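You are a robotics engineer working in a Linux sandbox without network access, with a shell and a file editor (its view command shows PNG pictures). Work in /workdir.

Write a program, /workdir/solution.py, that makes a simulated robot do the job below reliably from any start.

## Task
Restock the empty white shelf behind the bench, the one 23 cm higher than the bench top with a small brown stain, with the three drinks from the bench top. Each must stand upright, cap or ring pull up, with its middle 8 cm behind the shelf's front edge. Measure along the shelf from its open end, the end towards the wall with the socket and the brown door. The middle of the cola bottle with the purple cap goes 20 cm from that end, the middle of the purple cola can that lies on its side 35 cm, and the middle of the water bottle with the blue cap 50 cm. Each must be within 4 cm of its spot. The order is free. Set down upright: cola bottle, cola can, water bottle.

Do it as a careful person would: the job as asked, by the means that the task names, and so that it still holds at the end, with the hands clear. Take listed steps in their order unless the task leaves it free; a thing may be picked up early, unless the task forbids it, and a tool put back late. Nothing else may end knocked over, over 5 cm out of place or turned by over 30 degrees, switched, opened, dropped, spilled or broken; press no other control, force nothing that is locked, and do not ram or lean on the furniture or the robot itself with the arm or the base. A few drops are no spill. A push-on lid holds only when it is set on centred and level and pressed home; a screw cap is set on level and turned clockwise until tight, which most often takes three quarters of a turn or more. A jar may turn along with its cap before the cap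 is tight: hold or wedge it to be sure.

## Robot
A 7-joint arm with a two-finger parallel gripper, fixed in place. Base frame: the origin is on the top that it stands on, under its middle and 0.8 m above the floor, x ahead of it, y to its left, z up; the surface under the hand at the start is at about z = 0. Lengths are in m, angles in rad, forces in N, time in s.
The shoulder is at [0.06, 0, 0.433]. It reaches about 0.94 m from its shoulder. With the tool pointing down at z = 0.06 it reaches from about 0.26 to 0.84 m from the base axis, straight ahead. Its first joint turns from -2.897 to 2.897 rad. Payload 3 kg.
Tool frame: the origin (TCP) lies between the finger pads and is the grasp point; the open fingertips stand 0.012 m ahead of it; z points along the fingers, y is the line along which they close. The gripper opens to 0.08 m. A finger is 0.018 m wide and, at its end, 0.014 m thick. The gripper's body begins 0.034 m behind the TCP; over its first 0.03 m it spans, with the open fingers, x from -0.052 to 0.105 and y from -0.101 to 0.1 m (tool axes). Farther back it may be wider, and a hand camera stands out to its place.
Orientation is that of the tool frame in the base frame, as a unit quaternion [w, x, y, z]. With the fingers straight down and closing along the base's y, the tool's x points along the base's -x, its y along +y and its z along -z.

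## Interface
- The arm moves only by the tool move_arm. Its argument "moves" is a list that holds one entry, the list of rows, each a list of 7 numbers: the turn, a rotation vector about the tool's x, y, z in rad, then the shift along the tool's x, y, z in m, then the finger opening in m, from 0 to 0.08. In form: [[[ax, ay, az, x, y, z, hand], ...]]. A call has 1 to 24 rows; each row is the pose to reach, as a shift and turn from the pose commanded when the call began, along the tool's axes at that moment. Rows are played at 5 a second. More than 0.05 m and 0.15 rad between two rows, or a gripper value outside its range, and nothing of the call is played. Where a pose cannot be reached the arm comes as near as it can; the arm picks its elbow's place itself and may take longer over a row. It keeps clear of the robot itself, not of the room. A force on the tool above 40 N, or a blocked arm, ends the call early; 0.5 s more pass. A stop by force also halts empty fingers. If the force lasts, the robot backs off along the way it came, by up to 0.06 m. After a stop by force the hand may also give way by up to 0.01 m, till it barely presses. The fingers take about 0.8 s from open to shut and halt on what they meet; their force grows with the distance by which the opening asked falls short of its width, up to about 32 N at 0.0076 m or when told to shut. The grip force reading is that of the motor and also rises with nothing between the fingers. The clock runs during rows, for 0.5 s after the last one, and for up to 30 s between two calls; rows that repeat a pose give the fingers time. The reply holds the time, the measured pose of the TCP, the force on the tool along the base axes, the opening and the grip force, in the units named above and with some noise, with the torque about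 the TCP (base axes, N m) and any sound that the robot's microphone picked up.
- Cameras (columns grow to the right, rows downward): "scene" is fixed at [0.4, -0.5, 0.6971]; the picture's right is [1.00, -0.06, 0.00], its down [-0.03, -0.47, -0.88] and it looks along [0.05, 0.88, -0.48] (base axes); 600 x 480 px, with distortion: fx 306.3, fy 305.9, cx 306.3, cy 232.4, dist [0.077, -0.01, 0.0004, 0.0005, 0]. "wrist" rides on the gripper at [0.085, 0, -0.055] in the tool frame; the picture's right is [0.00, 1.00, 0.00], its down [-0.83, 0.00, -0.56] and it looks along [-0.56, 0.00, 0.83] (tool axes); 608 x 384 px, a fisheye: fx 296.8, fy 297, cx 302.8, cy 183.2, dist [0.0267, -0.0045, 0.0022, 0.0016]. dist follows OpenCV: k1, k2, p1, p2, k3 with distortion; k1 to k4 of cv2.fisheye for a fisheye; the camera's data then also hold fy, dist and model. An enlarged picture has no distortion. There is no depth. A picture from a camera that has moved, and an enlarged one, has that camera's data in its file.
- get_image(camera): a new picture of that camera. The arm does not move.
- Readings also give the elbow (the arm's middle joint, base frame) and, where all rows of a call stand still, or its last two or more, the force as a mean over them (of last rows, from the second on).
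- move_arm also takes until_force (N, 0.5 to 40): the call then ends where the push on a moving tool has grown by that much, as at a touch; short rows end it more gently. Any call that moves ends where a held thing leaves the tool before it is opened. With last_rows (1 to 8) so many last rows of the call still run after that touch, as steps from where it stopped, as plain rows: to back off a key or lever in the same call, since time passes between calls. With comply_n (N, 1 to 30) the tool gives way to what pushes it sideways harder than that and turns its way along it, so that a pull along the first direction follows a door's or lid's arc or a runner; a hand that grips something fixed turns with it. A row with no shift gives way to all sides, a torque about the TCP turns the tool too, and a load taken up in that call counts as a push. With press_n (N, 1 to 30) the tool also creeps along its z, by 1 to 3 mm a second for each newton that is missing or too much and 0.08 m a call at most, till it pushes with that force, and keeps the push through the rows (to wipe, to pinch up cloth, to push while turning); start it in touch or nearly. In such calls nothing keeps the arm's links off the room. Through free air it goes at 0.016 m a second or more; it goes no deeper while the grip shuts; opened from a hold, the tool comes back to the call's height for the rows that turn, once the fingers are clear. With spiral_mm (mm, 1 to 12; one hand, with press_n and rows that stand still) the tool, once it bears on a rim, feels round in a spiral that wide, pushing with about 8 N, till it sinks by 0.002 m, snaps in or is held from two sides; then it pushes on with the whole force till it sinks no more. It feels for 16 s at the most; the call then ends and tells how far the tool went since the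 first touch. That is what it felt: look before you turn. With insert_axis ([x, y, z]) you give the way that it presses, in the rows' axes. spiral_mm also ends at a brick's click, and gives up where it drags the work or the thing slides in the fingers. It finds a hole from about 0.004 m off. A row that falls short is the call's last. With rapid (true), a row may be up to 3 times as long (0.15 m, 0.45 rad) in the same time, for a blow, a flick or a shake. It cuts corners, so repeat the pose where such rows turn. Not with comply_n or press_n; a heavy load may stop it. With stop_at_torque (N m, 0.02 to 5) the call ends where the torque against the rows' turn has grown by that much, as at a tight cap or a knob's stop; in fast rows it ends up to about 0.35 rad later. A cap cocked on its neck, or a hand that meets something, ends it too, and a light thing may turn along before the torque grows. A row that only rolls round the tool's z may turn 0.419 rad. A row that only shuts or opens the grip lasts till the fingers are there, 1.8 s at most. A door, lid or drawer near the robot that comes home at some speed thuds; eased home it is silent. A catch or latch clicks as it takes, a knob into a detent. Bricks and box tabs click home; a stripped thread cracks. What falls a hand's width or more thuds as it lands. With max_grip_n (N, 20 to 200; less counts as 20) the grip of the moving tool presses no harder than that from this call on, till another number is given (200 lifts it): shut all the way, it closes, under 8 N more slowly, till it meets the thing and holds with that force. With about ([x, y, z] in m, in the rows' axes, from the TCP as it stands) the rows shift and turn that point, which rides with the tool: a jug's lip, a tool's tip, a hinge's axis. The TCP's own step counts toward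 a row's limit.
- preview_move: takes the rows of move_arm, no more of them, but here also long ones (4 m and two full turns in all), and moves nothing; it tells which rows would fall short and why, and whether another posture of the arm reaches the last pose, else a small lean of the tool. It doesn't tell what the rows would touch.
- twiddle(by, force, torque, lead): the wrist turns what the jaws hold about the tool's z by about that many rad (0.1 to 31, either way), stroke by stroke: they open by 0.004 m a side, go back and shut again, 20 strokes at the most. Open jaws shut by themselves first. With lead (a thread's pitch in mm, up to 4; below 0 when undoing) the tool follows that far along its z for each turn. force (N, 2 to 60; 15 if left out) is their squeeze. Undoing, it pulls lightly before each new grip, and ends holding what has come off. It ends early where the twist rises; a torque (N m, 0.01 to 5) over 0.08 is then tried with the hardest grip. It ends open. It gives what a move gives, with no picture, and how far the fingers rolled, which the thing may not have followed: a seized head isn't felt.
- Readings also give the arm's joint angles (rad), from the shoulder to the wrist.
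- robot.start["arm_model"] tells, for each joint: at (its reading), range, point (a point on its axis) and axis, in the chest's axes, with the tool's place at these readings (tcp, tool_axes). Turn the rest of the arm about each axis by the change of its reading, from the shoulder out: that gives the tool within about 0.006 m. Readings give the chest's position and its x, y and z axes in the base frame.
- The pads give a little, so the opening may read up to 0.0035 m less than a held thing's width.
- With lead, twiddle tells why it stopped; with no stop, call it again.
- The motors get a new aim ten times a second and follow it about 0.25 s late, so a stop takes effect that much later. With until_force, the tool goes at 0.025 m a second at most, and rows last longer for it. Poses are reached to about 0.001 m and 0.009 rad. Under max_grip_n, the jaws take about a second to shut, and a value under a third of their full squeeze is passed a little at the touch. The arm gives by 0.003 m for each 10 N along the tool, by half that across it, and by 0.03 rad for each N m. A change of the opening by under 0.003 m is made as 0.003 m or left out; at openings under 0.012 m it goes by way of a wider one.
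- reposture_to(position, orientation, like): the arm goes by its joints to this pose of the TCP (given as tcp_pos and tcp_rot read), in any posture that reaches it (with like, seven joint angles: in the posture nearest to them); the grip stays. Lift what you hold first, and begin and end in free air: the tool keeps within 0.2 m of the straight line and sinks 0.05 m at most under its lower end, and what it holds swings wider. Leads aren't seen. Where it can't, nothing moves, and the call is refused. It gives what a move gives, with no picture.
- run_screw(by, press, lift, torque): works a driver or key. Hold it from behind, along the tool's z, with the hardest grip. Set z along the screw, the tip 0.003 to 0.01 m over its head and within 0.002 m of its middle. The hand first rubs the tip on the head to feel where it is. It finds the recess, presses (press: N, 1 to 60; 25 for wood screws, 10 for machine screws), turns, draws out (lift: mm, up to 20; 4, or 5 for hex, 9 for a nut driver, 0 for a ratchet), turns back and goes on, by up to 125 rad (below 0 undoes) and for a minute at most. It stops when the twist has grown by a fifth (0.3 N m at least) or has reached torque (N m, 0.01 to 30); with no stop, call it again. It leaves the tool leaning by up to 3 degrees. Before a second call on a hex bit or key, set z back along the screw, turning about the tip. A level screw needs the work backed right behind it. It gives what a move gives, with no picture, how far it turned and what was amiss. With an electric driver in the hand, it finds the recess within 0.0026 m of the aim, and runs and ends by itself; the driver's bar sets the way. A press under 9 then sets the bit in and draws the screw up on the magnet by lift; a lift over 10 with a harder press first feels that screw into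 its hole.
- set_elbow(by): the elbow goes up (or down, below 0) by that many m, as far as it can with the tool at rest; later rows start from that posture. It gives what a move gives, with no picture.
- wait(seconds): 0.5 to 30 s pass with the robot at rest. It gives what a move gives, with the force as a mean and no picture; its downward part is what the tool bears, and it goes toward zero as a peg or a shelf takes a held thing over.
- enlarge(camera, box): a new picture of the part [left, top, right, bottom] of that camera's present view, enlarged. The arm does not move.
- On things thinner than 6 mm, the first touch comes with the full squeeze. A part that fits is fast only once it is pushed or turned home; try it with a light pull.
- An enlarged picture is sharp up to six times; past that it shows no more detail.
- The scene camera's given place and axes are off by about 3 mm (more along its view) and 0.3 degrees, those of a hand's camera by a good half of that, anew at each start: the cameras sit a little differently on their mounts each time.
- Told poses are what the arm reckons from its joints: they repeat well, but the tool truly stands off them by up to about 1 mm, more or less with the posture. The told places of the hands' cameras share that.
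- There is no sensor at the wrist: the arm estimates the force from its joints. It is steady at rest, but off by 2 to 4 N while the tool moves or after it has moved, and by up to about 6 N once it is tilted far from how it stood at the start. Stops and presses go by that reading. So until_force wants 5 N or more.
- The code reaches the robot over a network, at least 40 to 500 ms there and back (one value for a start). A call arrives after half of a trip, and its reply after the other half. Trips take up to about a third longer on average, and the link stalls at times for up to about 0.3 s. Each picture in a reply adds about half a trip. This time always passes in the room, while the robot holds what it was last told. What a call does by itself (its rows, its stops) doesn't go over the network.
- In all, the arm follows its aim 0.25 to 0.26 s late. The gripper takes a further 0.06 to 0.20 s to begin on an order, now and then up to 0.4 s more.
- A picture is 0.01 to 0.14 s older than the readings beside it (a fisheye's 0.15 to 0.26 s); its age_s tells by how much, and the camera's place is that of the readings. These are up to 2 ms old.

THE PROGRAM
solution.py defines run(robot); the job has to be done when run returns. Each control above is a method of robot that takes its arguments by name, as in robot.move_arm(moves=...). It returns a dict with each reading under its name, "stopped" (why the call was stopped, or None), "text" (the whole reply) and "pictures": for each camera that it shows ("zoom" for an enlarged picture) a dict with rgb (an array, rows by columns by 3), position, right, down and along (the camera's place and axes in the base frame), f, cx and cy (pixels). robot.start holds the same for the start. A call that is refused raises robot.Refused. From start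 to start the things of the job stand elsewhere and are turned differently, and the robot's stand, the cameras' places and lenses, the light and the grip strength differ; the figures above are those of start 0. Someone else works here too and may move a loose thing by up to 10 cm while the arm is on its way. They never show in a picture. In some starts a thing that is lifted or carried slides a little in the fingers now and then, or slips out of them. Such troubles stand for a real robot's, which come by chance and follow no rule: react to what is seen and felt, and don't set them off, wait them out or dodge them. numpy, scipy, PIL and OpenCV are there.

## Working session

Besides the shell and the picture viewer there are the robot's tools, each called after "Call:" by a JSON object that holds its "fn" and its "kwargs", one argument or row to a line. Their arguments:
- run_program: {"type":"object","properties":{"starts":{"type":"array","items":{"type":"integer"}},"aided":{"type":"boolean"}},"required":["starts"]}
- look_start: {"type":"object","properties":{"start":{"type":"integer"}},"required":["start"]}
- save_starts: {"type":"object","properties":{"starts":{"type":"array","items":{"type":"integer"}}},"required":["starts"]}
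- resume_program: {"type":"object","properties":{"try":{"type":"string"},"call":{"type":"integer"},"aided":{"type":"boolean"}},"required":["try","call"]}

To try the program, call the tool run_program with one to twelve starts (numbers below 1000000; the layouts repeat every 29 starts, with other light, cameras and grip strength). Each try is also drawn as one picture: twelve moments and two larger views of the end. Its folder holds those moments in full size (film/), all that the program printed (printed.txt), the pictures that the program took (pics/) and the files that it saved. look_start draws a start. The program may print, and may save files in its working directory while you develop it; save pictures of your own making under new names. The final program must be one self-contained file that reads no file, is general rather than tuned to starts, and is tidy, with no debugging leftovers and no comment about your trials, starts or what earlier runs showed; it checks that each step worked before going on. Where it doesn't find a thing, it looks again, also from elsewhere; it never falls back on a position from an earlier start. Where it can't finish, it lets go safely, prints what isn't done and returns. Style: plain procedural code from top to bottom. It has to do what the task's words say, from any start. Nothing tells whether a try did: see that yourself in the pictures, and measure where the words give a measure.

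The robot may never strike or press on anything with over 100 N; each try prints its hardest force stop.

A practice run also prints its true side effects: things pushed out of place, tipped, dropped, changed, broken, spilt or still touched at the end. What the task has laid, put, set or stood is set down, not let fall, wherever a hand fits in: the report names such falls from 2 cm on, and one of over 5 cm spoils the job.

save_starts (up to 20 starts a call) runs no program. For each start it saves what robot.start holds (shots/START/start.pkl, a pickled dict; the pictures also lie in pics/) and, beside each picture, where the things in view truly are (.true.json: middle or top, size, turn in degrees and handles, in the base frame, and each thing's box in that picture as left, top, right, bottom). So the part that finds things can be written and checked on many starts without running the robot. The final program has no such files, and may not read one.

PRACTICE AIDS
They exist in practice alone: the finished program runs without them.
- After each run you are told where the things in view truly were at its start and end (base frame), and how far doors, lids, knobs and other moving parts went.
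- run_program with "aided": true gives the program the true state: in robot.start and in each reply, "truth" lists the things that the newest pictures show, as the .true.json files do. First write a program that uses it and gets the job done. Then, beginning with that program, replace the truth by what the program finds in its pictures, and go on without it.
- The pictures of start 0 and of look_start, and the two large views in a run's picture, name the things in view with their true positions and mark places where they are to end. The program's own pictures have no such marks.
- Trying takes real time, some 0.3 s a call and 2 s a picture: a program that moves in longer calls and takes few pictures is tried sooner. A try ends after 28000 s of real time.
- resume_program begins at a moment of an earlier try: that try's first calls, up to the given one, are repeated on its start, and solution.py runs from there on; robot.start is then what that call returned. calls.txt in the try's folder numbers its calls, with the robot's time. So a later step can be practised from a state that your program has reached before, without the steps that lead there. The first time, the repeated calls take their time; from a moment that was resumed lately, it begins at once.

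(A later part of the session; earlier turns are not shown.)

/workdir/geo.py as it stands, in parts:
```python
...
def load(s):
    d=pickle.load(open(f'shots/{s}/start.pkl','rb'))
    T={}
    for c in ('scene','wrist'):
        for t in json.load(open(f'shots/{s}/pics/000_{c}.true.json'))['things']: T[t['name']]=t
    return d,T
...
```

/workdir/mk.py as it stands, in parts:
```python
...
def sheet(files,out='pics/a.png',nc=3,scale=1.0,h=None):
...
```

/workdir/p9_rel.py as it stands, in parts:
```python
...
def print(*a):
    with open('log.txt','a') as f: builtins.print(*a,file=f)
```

Call:
{"fn": "run_program", "kwargs": {
  "starts": [423,424,425,426,427,428,429,430]
}}

```text
start 423: the program ran to its end; ended at 163 s after 92 calls; force stops 0; side effects: none; picture: runs/025_start423/film.png
truly, at the start (base frame, m): cola bottle middle [0.294, 0.147, 0.113], turned 9.0 degrees; bench rack drinks shelf top [0.812, 0.33, 0.23], turned 0.0 degrees; cola can middle [0.355, 0.557, 0.033], turned 0.0 degrees; water bottle middle [0.355, 0.245, 0.107], turned -132.0 degrees; spray bottle trigger middle [0.535, -0.203, 0.225], turned to -0.0 degrees (shut 0.0, open 20.0); bottle cap middle [0.294, 0.147, 0.221], turned 9.0 degrees
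truly, at the end (base frame, m): cola bottle middle [0.699, -0.073, 0.343], turned -136.0 degrees; bench rack drinks shelf top [0.812, 0.33, 0.23], turned 0.0 degrees; cola can middle [0.7, 0.077, 0.288], turned -91.0 degrees; water bottle middle [0.7, 0.229, 0.337], turned -107.0 degrees; lid middle [0.7, 0.229, 0.44], turned -107.0 degrees; bottle cap middle [0.699, -0.073, 0.451], turned -136.0 degrees; ring pull middle [0.7, 0.077, 0.344], turned to -0.0 degrees (shut 0.0, open 100.0)
truly, parts that move: spray bottle trigger turns from 0 (shut) to 20 (open) degrees: -0 at the start, -0 to -0 on the way, -0 at the end; ink pad lid turns from 0 (shut) to 180 (open) degrees: 180 at the start, 180 to 180 on the way, 180 at the end; kitchen scale tare button slides from 0 (shut) to 2 (open) mm: -0 at the start, -0 to -0 on the way, -0 at the end; ring pull turns from 0 (shut) to 100 (open) degrees: -0 at the start, -0 to -0 on the way, -0 at the end
Done: the three drinks stand on their spots.

start 424: the program ran to its end; ended at 129 s after 89 calls; force stops 0; side effects: none; picture: runs/025_start424/film.png
truly, at the start (base frame, m): cola bottle middle [0.358, 0.337, 0.113], turned 41.0 degrees; bench rack drinks shelf top [0.812, 0.38, 0.23], turned 0.0 degrees; cola can middle [0.355, 0.607, 0.033], turned 0.0 degrees; water bottle middle [0.44, 0.677, 0.107], turned -156.0 degrees; bottle cap middle [0.358, 0.337, 0.221], turned 41.0 degrees
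truly, at the end (base frame, m): cola bottle middle [0.699, -0.022, 0.343], turned 41.0 degrees; bench rack drinks shelf top [0.812, 0.38, 0.23], turned 0.0 degrees; cola can middle [0.708, 0.127, 0.288], turned -85.0 degrees; water bottle middle [0.696, 0.275, 0.337], turned 169.0 degrees; bottle cap middle [0.699, -0.022, 0.451], turned 41.0 degrees; lid middle [0.696, 0.275, 0.44], turned 169.0 degrees; ring pull middle [0.707, 0.127, 0.344], turned to -0.0 degrees (shut 0.0, open 100.0)
truly, parts that move: spray bottle trigger turns from 0 (shut) to 20 (open) degrees: -0 at the start, -0 to -0 on the way, -0 at the end; kitchen scale tare button slides from 0 (shut) to 2 (open) mm: -0 at the start, -0 to -0 on the way, -0 at the end; ring pull turns from 0 (shut) to 100 (open) degrees: -0 at the start, -0 to -0 on the way, -0 at the end
Done: the three drinks stand on their spots.

start 425: the program ran to its end; ended at 140 s after 92 calls; force stops 0; side effects: none; picture: runs/025_start425/film.png
truly, at the start (base frame, m): cola bottle middle [0.381, 0.08, 0.113], turned -110.0 degrees; bench rack drinks shelf top [0.812, 0.28, 0.23], turned 0.0 degrees; cola can middle [0.355, 0.507, 0.033], turned 0.0 degrees; water bottle middle [0.365, 0.192, 0.107], turned -15.0 degrees; bottle cap middle [0.381, 0.08, 0.221], turned -111.0 degrees; lid middle [0.365, 0.192, 0.21], turned -15.0 degrees; spray bottle trigger middle [0.535, -0.253, 0.225], turned to -0.0 degrees (shut 0.0, open 20.0)
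truly, at the end (base frame, m): cola bottle middle [0.698, -0.121, 0.343], turned 94.0 degrees; bench rack drinks shelf top [0.812, 0.28, 0.23], turned 0.0 degrees; cola can middle [0.7, 0.029, 0.288], turned -96.0 degrees; water bottle middle [0.7, 0.181, 0.337], turned 19.0 degrees; bottle cap middle [0.698, -0.121, 0.451], turned 94.0 degrees; spray bottle trigger middle [0.535, -0.253, 0.225], turned to -0.0 degrees (shut 0.0, open 20.0)
truly, parts that move: spray bottle trigger turns from 0 (shut) to 20 (open) degrees: -0 at the start, -0 to -0 on the way, -0 at the end; ink pad lid turns from 0 (shut) to 180 (open) degrees: 180 at the start, 180 to 180 on the way, 180 at the end; kitchen scale tare button slides from 0 (shut) to 2 (open) mm: -0 at the start, -0 to -0 on the way, -0 at the end; ring pull turns from 0 (shut) to 100 (open) degrees: -0 at the start, -0 to -0 on the way, -0 at the end
Done: the three drinks stand on their spots.

start 426: the program ran to its end; ended at 153 s after 89 calls; force stops 0; side effects: none; picture: runs/025_start426/film.png
truly, at the start (base frame, m): cola bottle middle [0.292, 0.158, 0.113], turned -177.0 degrees; bench rack drinks shelf top [0.812, 0.33, 0.23], turned 0.0 degrees; cola can middle [0.355, 0.557, 0.033], turned 0.0 degrees; water bottle middle [0.291, 0.436, 0.107], turned -67.0 degrees; bottle cap middle [0.292, 0.158, 0.221], turned -177.0 degrees; spray bottle trigger middle [0.535, -0.203, 0.225], turned to -0.0 degrees (shut 0.0, open 20.0)
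truly, at the end (base frame, m): cola bottle middle [0.695, -0.07, 0.343], turned -122.0 degrees; bench rack drinks shelf top [0.812, 0.33, 0.23], turned 0.0 degrees; cola can middle [0.697, 0.079, 0.288], turned -93.0 degrees; water bottle middle [0.694, 0.23, 0.337], turned -102.0 degrees; lid middle [0.694, 0.23, 0.44], turned -102.0 degrees; bottle cap middle [0.695, -0.07, 0.451], turned -122.0 degrees; ring pull middle [0.697, 0.079, 0.344], turned to -0.0 degrees (shut 0.0, open 100.0)
truly, parts that move: spray bottle trigger turns from 0 (shut) to 20 (open) degrees: -0 at the start, -0 to -0 on the way, -0 at the end; kitchen scale tare button slides from 0 (shut) to 2 (open) mm: -0 at the start, -0 to -0 on the way, -0 at the end; ink pad lid turns from 0 (shut) to 180 (open) degrees: 180 at the start, 180 to 180 on the way, 180 at the end; ring pull turns from 0 (shut) to 100 (open) degrees: -0 at the start, -0 to -0 on the way, -0 at the end
Done: the three drinks stand on their spots.

start 427: the program ran to its end; ended at 130 s after 88 calls; force stops 0; side effects: none; picture: runs/025_start427/film.png
truly, at the start (base frame, m): cola bottle middle [0.238, 0.34, 0.113], turned -139.0 degrees; bench rack drinks shelf top [0.812, 0.38, 0.23], turned 0.0 degrees; cola can middle [0.355, 0.607, 0.033], turned 0.0 degrees; water bottle middle [0.455, 0.417, 0.107], turned -108.0 degrees; bottle cap middle [0.238, 0.34, 0.221], turned -139.0 degrees; lid middle [0.455, 0.417, 0.21], turned -109.0 degrees
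truly, at the end (base frame, m): cola bottle middle [0.695, -0.02, 0.343], turned -134.0 degrees; bench rack drinks shelf top [0.812, 0.38, 0.23], turned 0.0 degrees; cola can middle [0.698, 0.129, 0.288], turned -91.0 degrees; water bottle middle [0.693, 0.282, 0.337], turned -128.0 degrees; bottle cap middle [0.695, -0.02, 0.451], turned -134.0 degrees; lid middle [0.693, 0.282, 0.44], turned -128.0 degrees; ring pull middle [0.697, 0.129, 0.344], turned to -0.0 degrees (shut 0.0, open 100.0)
truly, parts that move: spray bottle trigger turns from 0 (shut) to 20 (open) degrees: -0 at the start, -0 to -0 on the way, -0 at the end; kitchen scale tare button slides from 0 (shut) to 2 (open) mm: -0 at the start, -0 to -0 on the way, -0 at the end; ring pull turns from 0 (shut) to 100 (open) degrees: -0 at the start, -0 to -0 on the way, -0 at the end
Done: the three drinks stand on their spots.

start 428: the program ran to its end; ended at 145 s after 89 calls; force stops 0; side effects: none; picture: runs/025_start428/film.png
truly, at the start (base frame, m): cola bottle middle [0.399, 0.332, 0.113], turned -56.0 degrees; bench rack drinks shelf top [0.812, 0.28, 0.23], turned 0.0 degrees; cola can middle [0.355, 0.507, 0.033], turned 0.0 degrees; water bottle middle [0.493, 0.205, 0.107], turned -130.0 degrees; lid middle [0.493, 0.205, 0.21], turned -130.0 degrees; bottle cap middle [0.399, 0.332, 0.221], turned -56.0 degrees
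truly, at the end (base frame, m): cola bottle middle [0.699, -0.122, 0.343], turned -92.0 degrees; bench rack drinks shelf top [0.812, 0.28, 0.23], turned 0.0 degrees; cola can middle [0.702, 0.027, 0.288], turned -97.0 degrees; water bottle middle [0.7, 0.177, 0.337], turned -131.0 degrees; bottle cap middle [0.699, -0.122, 0.451], turned -92.0 degrees; spray bottle trigger middle [0.535, -0.253, 0.225], turned to -0.0 degrees (shut 0.0, open 20.0)
truly, parts that move: spray bottle trigger turns from 0 (shut) to 20 (open) degrees: -0 at the start, -0 to -0 on the way, -0 at the end; kitchen scale tare button slides from 0 (shut) to 2 (open) mm: -0 at the start, -0 to -0 on the way, -0 at the end; ring pull turns from 0 (shut) to 100 (open) degrees: -0 at the start, -0 to -0 on the way, -0 at the end
Done: the three drinks stand on their spots.

start 429: the program ran to its end; ended at 140 s after 88 calls; force stops 0; side effects: none; picture: runs/025_start429/film.png
truly, at the start (base frame, m): cola bottle middle [0.469, 0.256, 0.113], turned 115.0 degrees; bench rack drinks shelf top [0.812, 0.33, 0.23], turned 0.0 degrees; cola can middle [0.355, 0.557, 0.033], turned 0.0 degrees; water bottle middle [0.31, 0.32, 0.107], turned 145.0 degrees; spray bottle trigger middle [0.535, -0.203, 0.225], turned to -0.0 degrees (shut 0.0, open 20.0); spray bottle middle [0.535, -0.24, 0.135], turned -90.0 degrees
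truly, at the end (base frame, m): cola bottle middle [0.695, -0.068, 0.343], turned 90.0 degrees; bench rack drinks shelf top [0.812, 0.33, 0.23], turned 0.0 degrees; cola can middle [0.699, 0.081, 0.288], turned -91.0 degrees; water bottle middle [0.697, 0.232, 0.337], turned 149.0 degrees; lid middle [0.697, 0.232, 0.44], turned 149.0 degrees; bottle cap middle [0.695, -0.068, 0.451], turned 90.0 degrees; ring pull middle [0.698, 0.081, 0.344], turned to -0.0 degrees (shut 0.0, open 100.0)
truly, parts that move: spray bottle trigger turns from 0 (shut) to 20 (open) degrees: -0 at the start, -0 to -0 on the way, -0 at the end; kitchen scale tare button slides from 0 (shut) to 2 (open) mm: -0 at the start, -0 to -0 on the way, -0 at the end; ring pull turns from 0 (shut) to 100 (open) degrees: -0 at the start, -0 to -0 on the way, -0 at the end
Done: the three drinks stand on their spots.

start 430: the program ran to its end; ended at 140 s after 90 calls; force stops 0; side effects: none; picture: runs/025_start430/film.png
truly, at the start (base frame, m): cola bottle middle [0.385, -0.091, 0.113], turned 172.0 degrees; bench rack drinks shelf top [0.808, -0.341, 0.23], turned -45.0 degrees; cola can middle [0.645, 0.143, 0.033], turned -45.0 degrees; water bottle middle [0.618, -0.044, 0.107], turned -2.0 degrees; bottle cap middle [0.385, -0.091, 0.221], turned 172.0 degrees
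truly, at the end (base frame, m): cola bottle middle [0.446, -0.541, 0.343], turned -148.0 degrees; bench rack drinks shelf top [0.808, -0.341, 0.23], turned -45.0 degrees; cola can middle [0.555, -0.441, 0.288], turned -135.0 degrees; water bottle middle [0.655, -0.326, 0.337], turned -21.0 degrees; bottle cap middle [0.446, -0.541, 0.451], turned -148.0 degrees; lid middle [0.655, -0.326, 0.44], turned -21.0 degrees; ring pull middle [0.555, -0.44, 0.344], turned to -0.0 degrees (shut 0.0, open 100.0)
truly, parts that move: kitchen scale tare button slides from 0 (shut) to 2 (open) mm: -0 at the start, -0 to -0 on the way, -0 at the end; spray bottle trigger turns from 0 (shut) to 20 (open) degrees: -0 at the start, -0 to -0 on the way, -0 at the end; ring pull turns from 0 (shut) to 100 (open) degrees: -0 at the start, -0 to -0 on the way, -0 at the end
Done: the three drinks stand on their spots.
```

```bash
cd /workdir && cat mk.py && for d in runs/024_start419 runs/024_start420 runs/024_start422 runs/025_start425 runs/025_start428; do echo $d; ls $d/pics | grep png | tail -8 | tr '\n' ' '; echo; cat $d/printed.txt | tail -5; done
```

```text
import cv2,glob,numpy as np,sys
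def sheet(files,out='pics/a.png',nc=3,scale=1.0,h=None):
    ims=[cv2.imread(x) if isinstance(x,str) else x for x in files]
    for im,f in zip(ims,files):
        if isinstance(f,str): cv2.putText(im,f.replace('runs/','').replace('pics/','')[:-4],(3,14),0,0.45,(0,255,255),1)
    H=h or max(i.shape[0] for i in ims);W=max(i.shape[1] for i in ims)
    ims=[i if i.shape[0]<=H else cv2.resize(i,None,fx=H/i.shape[0],fy=H/i.shape[0]) for i in ims]
    ims=[cv2.copyMakeBorder(i,0,H-i.shape[0],0,W-i.shape[1],0) for i in ims]
    while len(ims)%nc: ims.append(ims[0]*0)
    m=np.vstack([np.hstack(ims[i:i+nc]) for i in range(0,len(ims),nc)])
    cv2.imwrite(out,cv2.resize(m,None,fx=scale,fy=scale,interpolation=cv2.INTER_AREA))
if __name__=='__main__': sheet(sys.argv[1:],h=384)
runs/024_start419
097_zoom.png 103_wrist.png 105_wrist.png 107_wrist.png 110_wrist.png 112_wrist.png 114_wrist.png 116_wrist.png 
Done: the three drinks stand on their spots.
runs/024_start420
090_zoom.png 097_wrist.png 099_wrist.png 101_wrist.png 103_wrist.png 106_wrist.png 108_wrist.png 110_wrist.png 
Done: the three drinks stand on their spots.
runs/024_start422
133_zoom.png 139_wrist.png 141_wrist.png 143_wrist.png 145_wrist.png 147_wrist.png 150_wrist.png 152_wrist.png 
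Done: the three drinks stand on their spots.
runs/025_start425
094_zoom.png 100_wrist.png 102_wrist.png 104_wrist.png 106_wrist.png 109_wrist.png 111_wrist.png 113_wrist.png 
Done: the three drinks stand on their spots.
runs/025_start428
091_zoom.png 097_wrist.png 099_wrist.png 101_wrist.png 104_wrist.png 106_wrist.png 108_wrist.png 110_wrist.png 
Done: the three drinks stand on their spots.
```

```bash
cd /workdir && cat runs/024_start422/calls.txt | cut -c1-170
```

```text
1 1.7 s reposture_to
2 1.8 s get_image
3 3.6 s reposture_to
4 3.8 s get_image
5 5.5 s reposture_to
6 5.6 s get_image
7 7.3 s reposture_to
8 7.4 s get_image
9 9.4 s reposture_to
10 9.5 s get_image
11 11.2 s reposture_to
12 11.3 s get_image
13 13.2 s reposture_to
14 13.3 s get_image
15 18.8 s reposture_to
16 19.9 s reposture_to
17 19.9 s get_image
18 21.1 s move_arm
19 21.2 s get_image
20 22.1 s move_arm
21 25.7 s move_arm
22 27.5 s move_arm
23 28.8 s move_arm
24 31.4 s move_arm
25 32.9 s reposture_to
26 34.9 s move_arm
27 39.3 s move_arm
28 41.1 s move_arm
29 42.3 s move_arm
30 44.1 s move_arm
31 44.2 s get_image
32 47.0 s reposture_to
33 47.1 s get_image
34 48.2 s move_arm
35 48.3 s get_image
36 50.0 s move_arm
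37 53.6 s move_arm
38 55.6 s move_arm
39 56.8 s move_arm
40 59.5 s move_arm
41 62.2 s reposture_to
42 64.3 s move_arm
43 68.7 s move_arm
44 71.3 s move_arm
45 72.5 s move_arm
46 74.4 s move_arm
47 74.5 s get_image
48 76.6 s reposture_to
49 78.5 s reposture_to
50 80.0 s reposture_to
51 80.1 s get_image
52 81.9 s reposture_to
53 82.0 s get_image
54 83.8 s reposture_to
55 83.9 s get_image
56 85.7 s reposture_to
57 85.8 s get_image
58 87.8 s reposture_to
59 87.9 s get_image
60 89.8 s reposture_to
61 89.9 s get_image
62 91.6 s reposture_to
63 91.7 s get_image
64 95.7 s reposture_to
65 97.3 s reposture_to
66 99.4 s reposture_to
67 101.3 s reposture_to
68 102.4 s reposture_to
69 102.5 s get_image
70 102.7 s enlarge
71 105.1 s move_arm
72 105.2 s get_image
73 106.2 s move_arm
74 109.8 s move_arm
75 111.4 s move_arm
76 112.6 s move_arm
77 115.2 s move_arm
78 117.1 s reposture_to
79 118.9 s reposture_to
80 120.8 s reposture_to
81 122.6 s reposture_to
82 124.6 s move_arm
83 130.1 s move_arm
84 131.3 s move_arm
85 132.7 s move_arm
86 133.9 s move_arm
87 135.5 s move_arm
88 135.7 s get_image
89 135.9 s enlarge
90 138.5 s reposture_to
91 139.4 s reposture_to
92 139.5 s get_image
93 139.7 s enlarge
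94 141.3 s move_arm
95 141.4 s get_image
96 142.4 s move_arm
97 146.1 s move_arm
98 147.8 s move_arm
99 149.3 s move_arm
100 151.5 s move_arm
101 152.7 s reposture_to
102 155.4 s move_arm
103 160.9 s move_arm
104 162.4 s move_arm
105 164.8 s move_arm
106 166.1 s move_arm
107 167.9 s move_arm
108 168.0 s get_image
109 168.3 s enlarge
110 170.4 s reposture_to
111 172.4 s reposture_to
112 174.4 s reposture_to
113 175.4 s reposture_to
114 175.5 s get_image
115 177.2 s reposture_to
116 177.3 s get_image
117 179.2 s reposture_to
118 179.3 s get_image
119 181.1 s reposture_to
120 181.2 s get_image
121 183.2 s reposture_to
122 183.3 s get_image
123 185.2 s reposture_to
124 185.3 s get_image
125 187.0 s reposture_to
126 187.1 s get_image
```

```bash
cd /workdir && ls runs/024_start422/pics | grep zoom.png; python3 -c "
import mk,glob
fs=['runs/024_start419/pics/097_zoom.png','runs/024_start420/pics/090_zoom.png','runs/024_start422/pics/133_zoom.png','runs/025_start425/pics/094_zoom.png','runs/025_start428/pics/091_zoom.png']
mk.sheet(fs,out='pics/a.png',nc=3,h=420)
mk.sheet(sorted(glob.glob('runs/024_start422/pics/*zoom.png')),out='pics/b.png',nc=2,h=420)
"
```

```text
086_zoom.png
109_zoom.png
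114_zoom.png
133_zoom.png
```

View /workdir/pics/a.png

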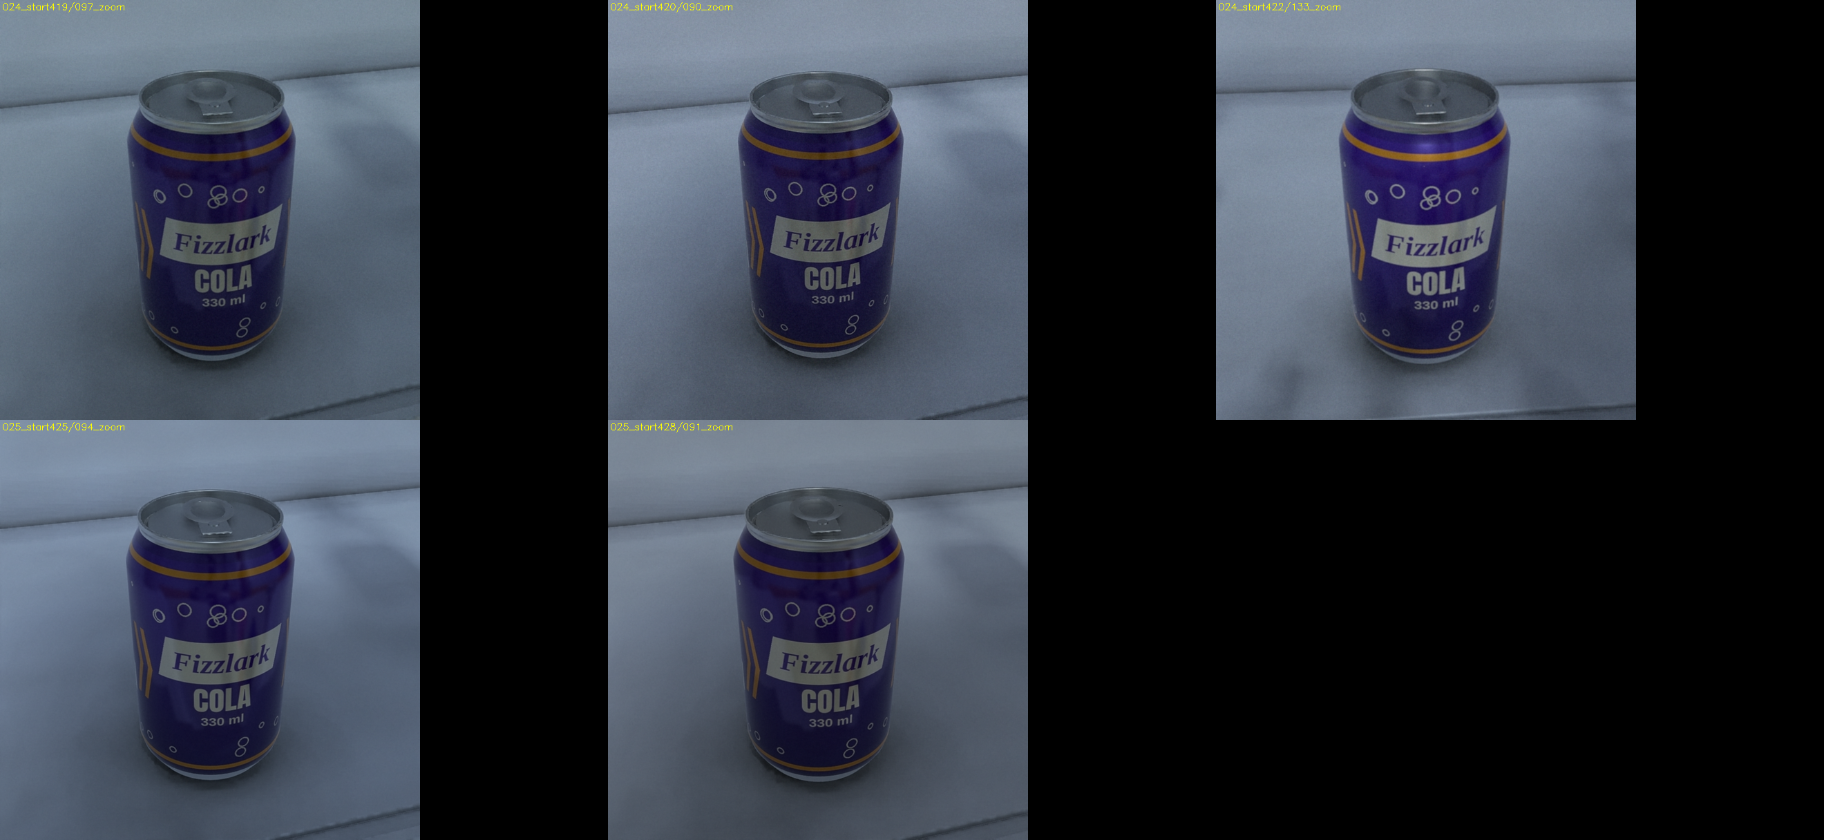

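View /workdir/pics/b.png

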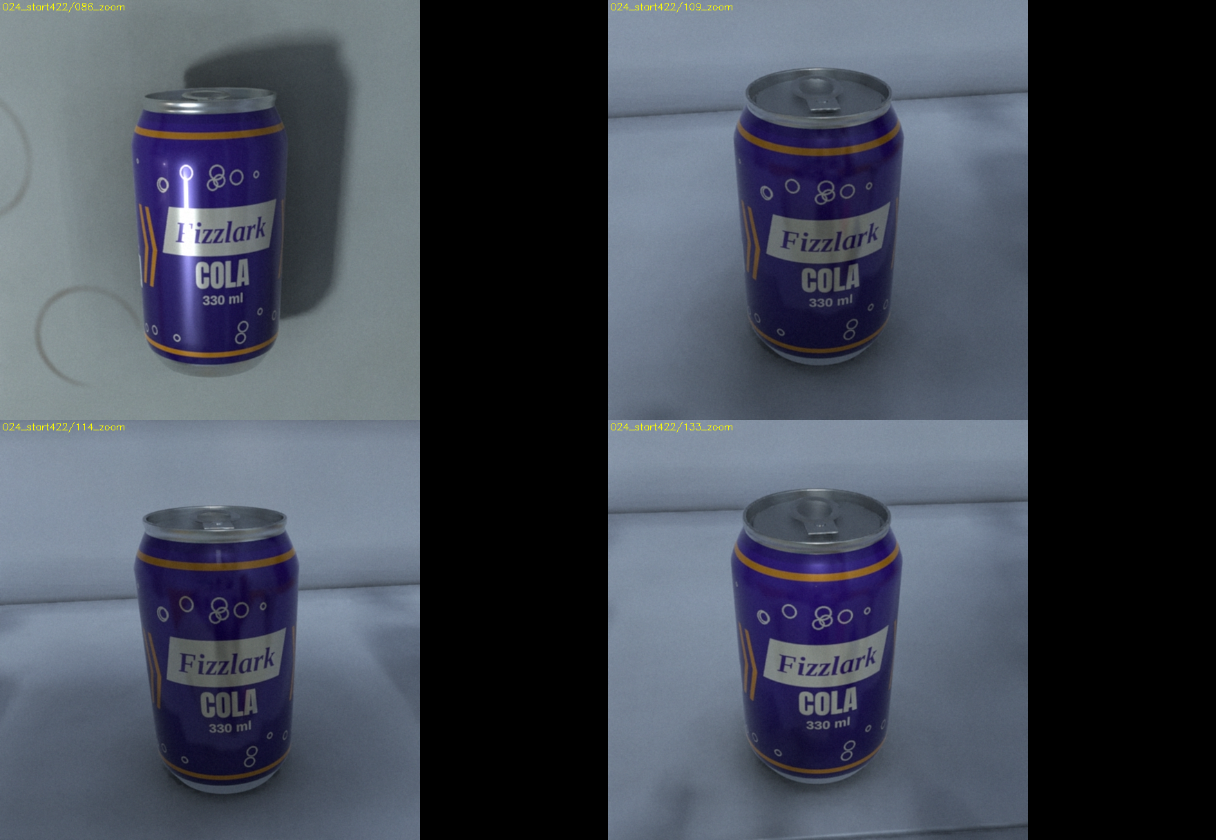

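```bash
cd /workdir && cat p4_task.py
```

```text
# ---------------------------------------------------------------- looking

def look(robot):
    return with_colours(robot.get_image(camera="wrist")["pictures"]["wrist"])


def same_way_round(name, pose, old):
    """The can's outline doesn't show which end is which, so keep what was known."""
    return turned_over(pose) if name == CAN and pose["axis"] @ old["axis"] < -0.2 else pose


def settle_can_top(robot, state, picture):
    """Tell from an enlarged picture of its print at which end the can has its ring pull."""
    pose = state["poses"][CAN]
    middle = middle_of(CAN, pose)
    reach = 0.085 * picture["f"] / np.linalg.norm(middle - picture["position"])
    corners = to_pixels(picture, middle) + [[-reach], [reach]]
    box = np.clip(corners, 0, picture["rgb"].shape[1::-1]).astype(int).ravel().tolist()
    try:
        close = with_colours(robot.enlarge(camera="wrist", box=box)["pictures"]["zoom"])
    except robot.Refused:
        close = picture
    state["poses"][CAN] = right_way_round([close], pose)


def look_again(robot, state, name, thorough=True):
    """Find a drink anew from where the hand is, and forget it if it isn't there.

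    A thorough look also takes in its neighbours on the bench and tells the can's ends apart."""
    picture = look(robot)
    for other, old in list(state["poses"].items()):
        neighbour = is_on_bench(old) and np.linalg.norm(mark_of(other, old) - picture["position"]) < 0.45
        if other == name or (thorough and neighbour):
            pose = find_drink([picture], state["shelf"], other, state["poses"], old)
            if pose is not None:
                state["poses"][other] = same_way_round(other, pose, old)
            elif other == name:
                del state["poses"][name]
                return False
    if thorough and name == CAN:
        settle_can_top(robot, state, picture)
    return True


def sweep(robot, state, reach, height, lean, bearings):
    arm, pictures = state["arm"], []
    for bearing in np.radians(sorted(bearings, reverse=bool(state["at"][1] > 0.1))):
        out = heading(bearing)
        place = arm["point"][1] * [1, 1, 0] + reach * out + height * UP
        goal, reached = inverse(arm, place, axes_from(lean * out - UP, -out), [[bearing, -0.4, 0, 2, 0, 1.4, 0]])
        if reached[0] and clearances(state, goal, TRAVEL_FLOOR).min() > 0.02 and travel(robot, state, goal[0]):
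            pictures.append(look(robot))
    return pictures


def survey(robot, state, wanted):
    """Find the shelf and the drinks from above, from further places while a wanted one is missing."""
    found = {}
    for sweeps in SURVEYS:
        pictures = [picture for views in sweeps for picture in sweep(robot, state, *views)]
        if pictures and state["shelf"] is None:
            state["shelf"] = find_shelf(pictures)
        if not pictures or state["shelf"] is None:
            continue
        for name in [name for name in DRINKS if name not in found]:
            pose = find_drink(pictures, state["shelf"], name, found)
            if pose is None:
                continue
            old = state["poses"].get(name)
            if old is not None and np.linalg.norm(mark_of(name, pose) - mark_of(name, old)) < 0.04:
                pose = same_way_round(name, pose, old)
            elif name == CAN and is_lying(pose):
                pose = right_way_round(views_of(pictures, CAN, mark_of(CAN, pose), found), pose)
            found[name] = pose
        if all(name in found for name in wanted):
            break
    state["poses"] = found


# ---------------------------------------------------------------- planning a drink's move

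def spot_pose(state, name):
    return {"foot": on_shelf(state["shelf"], SPOT_DEPTH, DRINKS[name]["spot"], SHELF_TOP), "axis": UP}


def is_placed(state, name):
    pose = state["poses"].get(name)
    return (pose is not None and pose["axis"][2] > 0.9
            and np.linalg.norm(pose["foot"] - spot_pose(state, name)["foot"]) < SPOT_TOLERANCE)


def tool_pose(pose, grip, bearing):
    """Where the tool holds a drink; bearing is the side it comes from, 0 being above for a lying one."""
    dip, height, short = grip[:3]
    axis = pose["axis"]
    inwards = Rotation.from_rotvec(bearing * axis).apply(-UP) if is_lying(pose) else heading(bearing)
    tool = axes_from(inwards * np.cos(np.radians(dip)) - axis * np.sin(np.radians(dip)), axis)
    return pose["foot"] + height * axis - short * tool[:, 2], tool


def held_balls(name, grip):
    """Balls in tool axes that cover a held drink, and its axis."""
    place, tool = tool_pose({"foot": np.zeros(3), "axis": UP}, grip, 0.0)
    heights = np.linspace(0.034, DRINKS[name]["height"] - 0.03, 5)
    return np.array([[*(height * UP - place) @ tool, 0.035] for height in heights]), UP @ tool


def pick_route(state, name, grip, bearing):
    """The tool's axes and places for taking a drink from the bench or from the shelf."""
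    pose, shelf = state["poses"][name], state["shelf"]
    place, tool = tool_pose(pose, grip, bearing)
    inwards = shelf["axes"][:, 0]
    mark_in_view = max(0.0, (mark_of(name, pose) - place) @ pose["axis"] - 0.03)
    near = place - 0.07 * tool[:, 2] + mark_in_view * pose["axis"]
    if is_on_bench(pose):
        hover = near + max(0.02, TRAVEL_FLOOR + 0.06 - near[2]) * UP
        raised = place + 0.02 * UP - 0.005 * inwards
        clear = place + (TRAVEL_FLOOR + 0.025) * UP - 0.02 * inwards
    else:
        out = -inwards * max(0.05, (place - shelf["corner"]) @ inwards + 0.08)
        hover, raised = near + 0.5 * out, place + 0.03 * UP
        clear = raised + out
    return tool, {"grip": place, "near": near, "hover": hover, "raised": raised, "clear": clear}


def place_route(state, name, grip, bearing):
    """The tool's axes and places for standing a drink on its spot."""
    place, tool = tool_pose(spot_pose(state, name), grip, bearing)
    above = place + DRINKS[name]["entry"] * UP
    return tool, {"down": place, "above": above, "front": above - 0.16 * heading(bearing)}


def plan_move(state, name):
    """The grip and the postures with the most room for moving a drink to its spot; None if none fits."""
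    lying = is_lying(state["poses"][name])
    picks = np.radians([-12, 0, 12] if lying else np.arange(0, 360, 10))
    inwards = state["shelf"]["axes"][:, 0]
    puts = np.arctan2(inwards[1], inwards[0]) + np.radians(np.arange(-40, 41, 5))
    for grip in [grip for grip in DRINKS[name]["grips"] if grip[0] == 0 or not lying]:
        load, axis = held_balls(name, grip)
        pick_costs, pick_index, pick = postures_through(
            state, [pick_route(state, name, grip, bearing) for bearing in picks], ignore=name)
        put_costs, put_index, put = postures_through(
            state, [place_route(state, name, grip, bearing) for bearing in puts], load, name)
        pick_costs += 0.3 * np.linalg.norm(pick["hover"] - state["joints"], axis=1)
        costs = pick_costs[:, None] + put_costs + np.linalg.norm(pick["clear"][:, None] - put["front"], axis=2)
        i, j = np.unravel_index(np.argmin(costs), costs.shape)
        if np.isfinite(costs[i, j]):
            return {"grip": grip, "pick": picks[pick_index[i]], "put": puts[put_index[j]],
                    "hover": pick["hover"][i], "front": put["front"][j], "load": load,
                    "upright": None if lying else axis}
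    return None


def has_moved(pose, old):
    return np.linalg.norm(pose["foot"] - old["foot"]) > 0.025 or angle_between(pose["axis"], old["axis"]) > 20


# ---------------------------------------------------------------- handling a drink

def approach(robot, state, name):
    """Bring the hand close to a drink, planning anew while things move; gives the plan or None."""
    poses = state["poses"]
    for attempt in range(4):
        earlier, plan = dict(poses), plan_move(state, name)
        if plan is None or not travel(robot, state, plan["hover"]):
            return None
        if not look_again(robot, state, name) or is_placed(state, name):
            return None
        if any(has_moved(poses[other], earlier[other]) for other in (poses if attempt < 2 else [name])):
            continue
        tool, route = pick_route(state, name, plan["grip"], plan["pick"])
        there = glide(robot, state, route["near"], tool)
        if there and look_again(robot, state, name, thorough=False) and not has_moved(poses[name], earlier[name]):
            return plan
        glide(robot, state, route["hover"], tool)
        if name not in poses:
            return None
    return None


def pick_up(robot, state, name, plan):
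    """Close the fingers on a drink and lift it clear; tells whether they took hold of it."""
    tool, route = pick_route(state, name, plan["grip"], plan["pick"])
    glide(robot, state, route["near"], tool)
    if glide(robot, state, route["grip"], tool, 0.005, until_force=10):
        set_hand(robot, state, 0)
        if abs(state["width"] - plan["grip"][3]) < 0.007:
            plan.update(source=state["poses"].pop(name), way_back=(tool, route))
            glide(robot, state, route["raised"], tool, 0.01)
            glide(robot, state, route["clear"], tool)
            plan["clear"] = state["joints"]
            return True
        set_hand(robot, state, OPEN)
    glide(robot, state, route["near"], tool, 0.015)
    glide(robot, state, route["hover"], tool)
    return False


def set_down(robot, state, place, tool):
    """Lower the held drink until it bears on something, let go and draw the fingers off it."""
    for _ in range(3):
        before = state["at"][2]
        glide(robot, state, place - 0.012 * UP, tool, 0.002, until_force=6)
        if state["at"][2] < place[2] + 0.004 or before - state["at"][2] < 0.003 or not is_holding(state):
            break
    set_hand(robot, state, OPEN)
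    glide(robot, state, state["at"] - 0.045 * tool[:, 2], tool, 0.015)


def put_back(robot, state, name, plan):
    """Return the held drink to where it came from, or else set it down where the hand is."""
    tool, route = plan["way_back"]
    back = travel(robot, state, plan["clear"], plan["load"], plan["upright"])
    if back and glide(robot, state, route["raised"], tool):
        set_down(robot, state, route["grip"], tool)
        state["poses"][name] = plan["source"]
        glide(robot, state, route["hover"], tool)
    elif is_holding(state):
        set_down(robot, state, state["at"] * [1, 1, 0], state["tool"])
        rise(robot, state)


def deliver(robot, state, name, plan):
    """Carry the held drink to its spot, set it down and look at it."""
    tool, route = place_route(state, name, plan["grip"], plan["put"])
    if is_holding(state) and travel(robot, state, plan["front"], plan["load"], plan["upright"]):
        if glide(robot, state, route["above"], tool) and is_holding(state):
            set_down(robot, state, route["down"], tool)
            state["poses"][name] = spot_pose(state, name)
            level = tool_pose(state["poses"][name], (min(plan["grip"][0], 25), 0, 0), plan["put"])[1]
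            glide(robot, state, route["front"], level)
            look_again(robot, state, name)
            return
        glide(robot, state, route["front"], tool)
    note(state, robot.wait(seconds=1))
    if is_holding(state):
        put_back(robot, state, name, plan)
    if state["hand"] == 0:
        print(f"The {name} slipped out of the fingers.")
        rise(robot, state)
        set_hand(robot, state, OPEN)


def restock(robot, state, name):
    """Bring one drink to its spot, trying again from wherever it is found."""
    for _ in range(4):
        if name not in state["poses"]:
            survey(robot, state, [name])
        if name not in state["poses"] or is_placed(state, name):
            return
        plan = approach(robot, state, name)
        if plan is not None and pick_up(robot, state, name, plan):
            deliver(robot, state, name, plan)
        elif plan is None and name in state["poses"]:
            return


def run(robot):
    state = {"arm": read_arm(robot.start), "shelf": None, "poses": {}, "hand": OPEN}
    note(state, robot.start)
    survey(robot, state, [name for name in DRINKS if name != CAN])
    if state["shelf"] is None:
        print("Not done: the empty shelf wasn't found, so no drink was moved.")
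        return
    for _ in range(3):
        reach = {name: np.linalg.norm(pose["foot"][:2]) for name, pose in state["poses"].items()}
        for name in sorted(DRINKS, key=lambda name: (name == CAN, reach.get(name, 1))):
            restock(robot, state, name)
        survey(robot, state, DRINKS)
        left = [name for name in DRINKS if not is_placed(state, name)]
        if not any(name in state["poses"] for name in left):
            break
    for name in left:
        print(f"Not done: the {name} " + ("doesn't stand on its spot." if name in state["poses"] else "wasn't found."))
    if not left:
        print("Done: the three drinks stand on their spots.")
```

```bash
cd /workdir && grep -n "SPOT_TOLERANCE" p0_head.py; python3 - <<'E'
import json,numpy as np,cv2
d='runs/024_start422/pics/'
# middle of the can's lid in each enlarged picture (sheet pixels, 420 px high)
for n,(u,v) in {'109':(210,92),'114':(215,100),'133':(209,94)}.items():
    c=json.load(open(d+n+'_zoom.json')); im=cv2.imread(d+n+'_zoom.png'); s=im.shape[0]/420
    r=np.array(c['along'])+np.array(c['right'])*(u*s-c['cx'])/c['f']+np.array(c['down'])*(v*s-c['cy'])/c['f']
    p=np.array(c['position']); t=(0.345-p[2])/r[2]
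    print(n,im.shape,np.round(p+t*r,3))
E
ls runs/024_start422; md5sum solution.py; grep -nE "open\(|pickle|truth|imwrite|np\.load|start [0-9]" solution.py
```

```text
18:SPOT_TOLERANCE = 0.025
109 (608, 608, 3) [0.717 0.077 0.345]
114 (608, 608, 3) [0.717 0.077 0.345]
133 (608, 608, 3) [0.695 0.08  0.345]
calls.txt
film
film.png
pics
printed.txt
solution.py
7a20df1af4a899fc4c7f562475e2c275  solution.py
```

View /workdir/runs/025_start428/film.png

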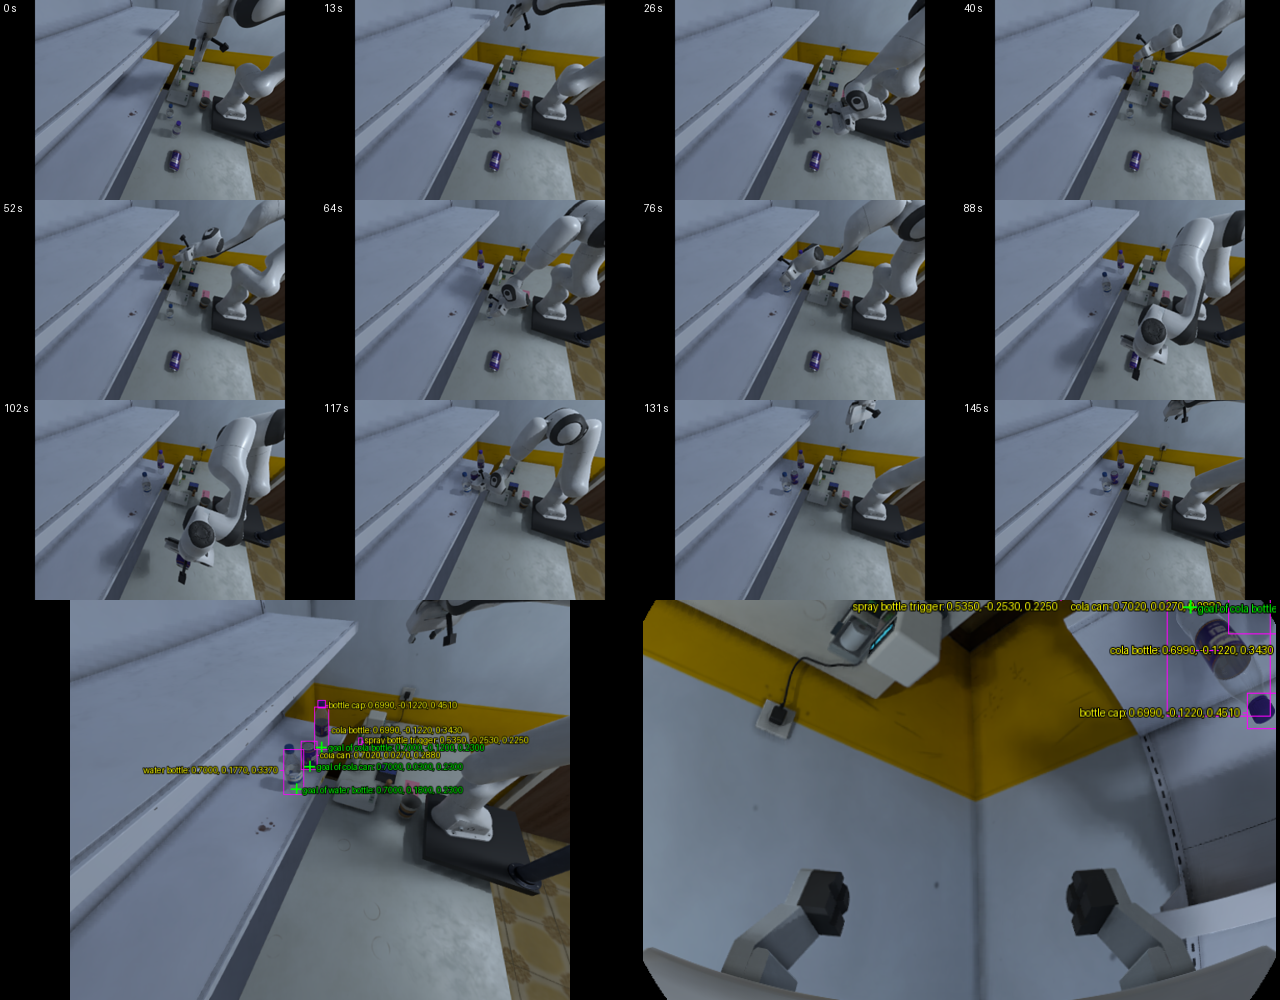

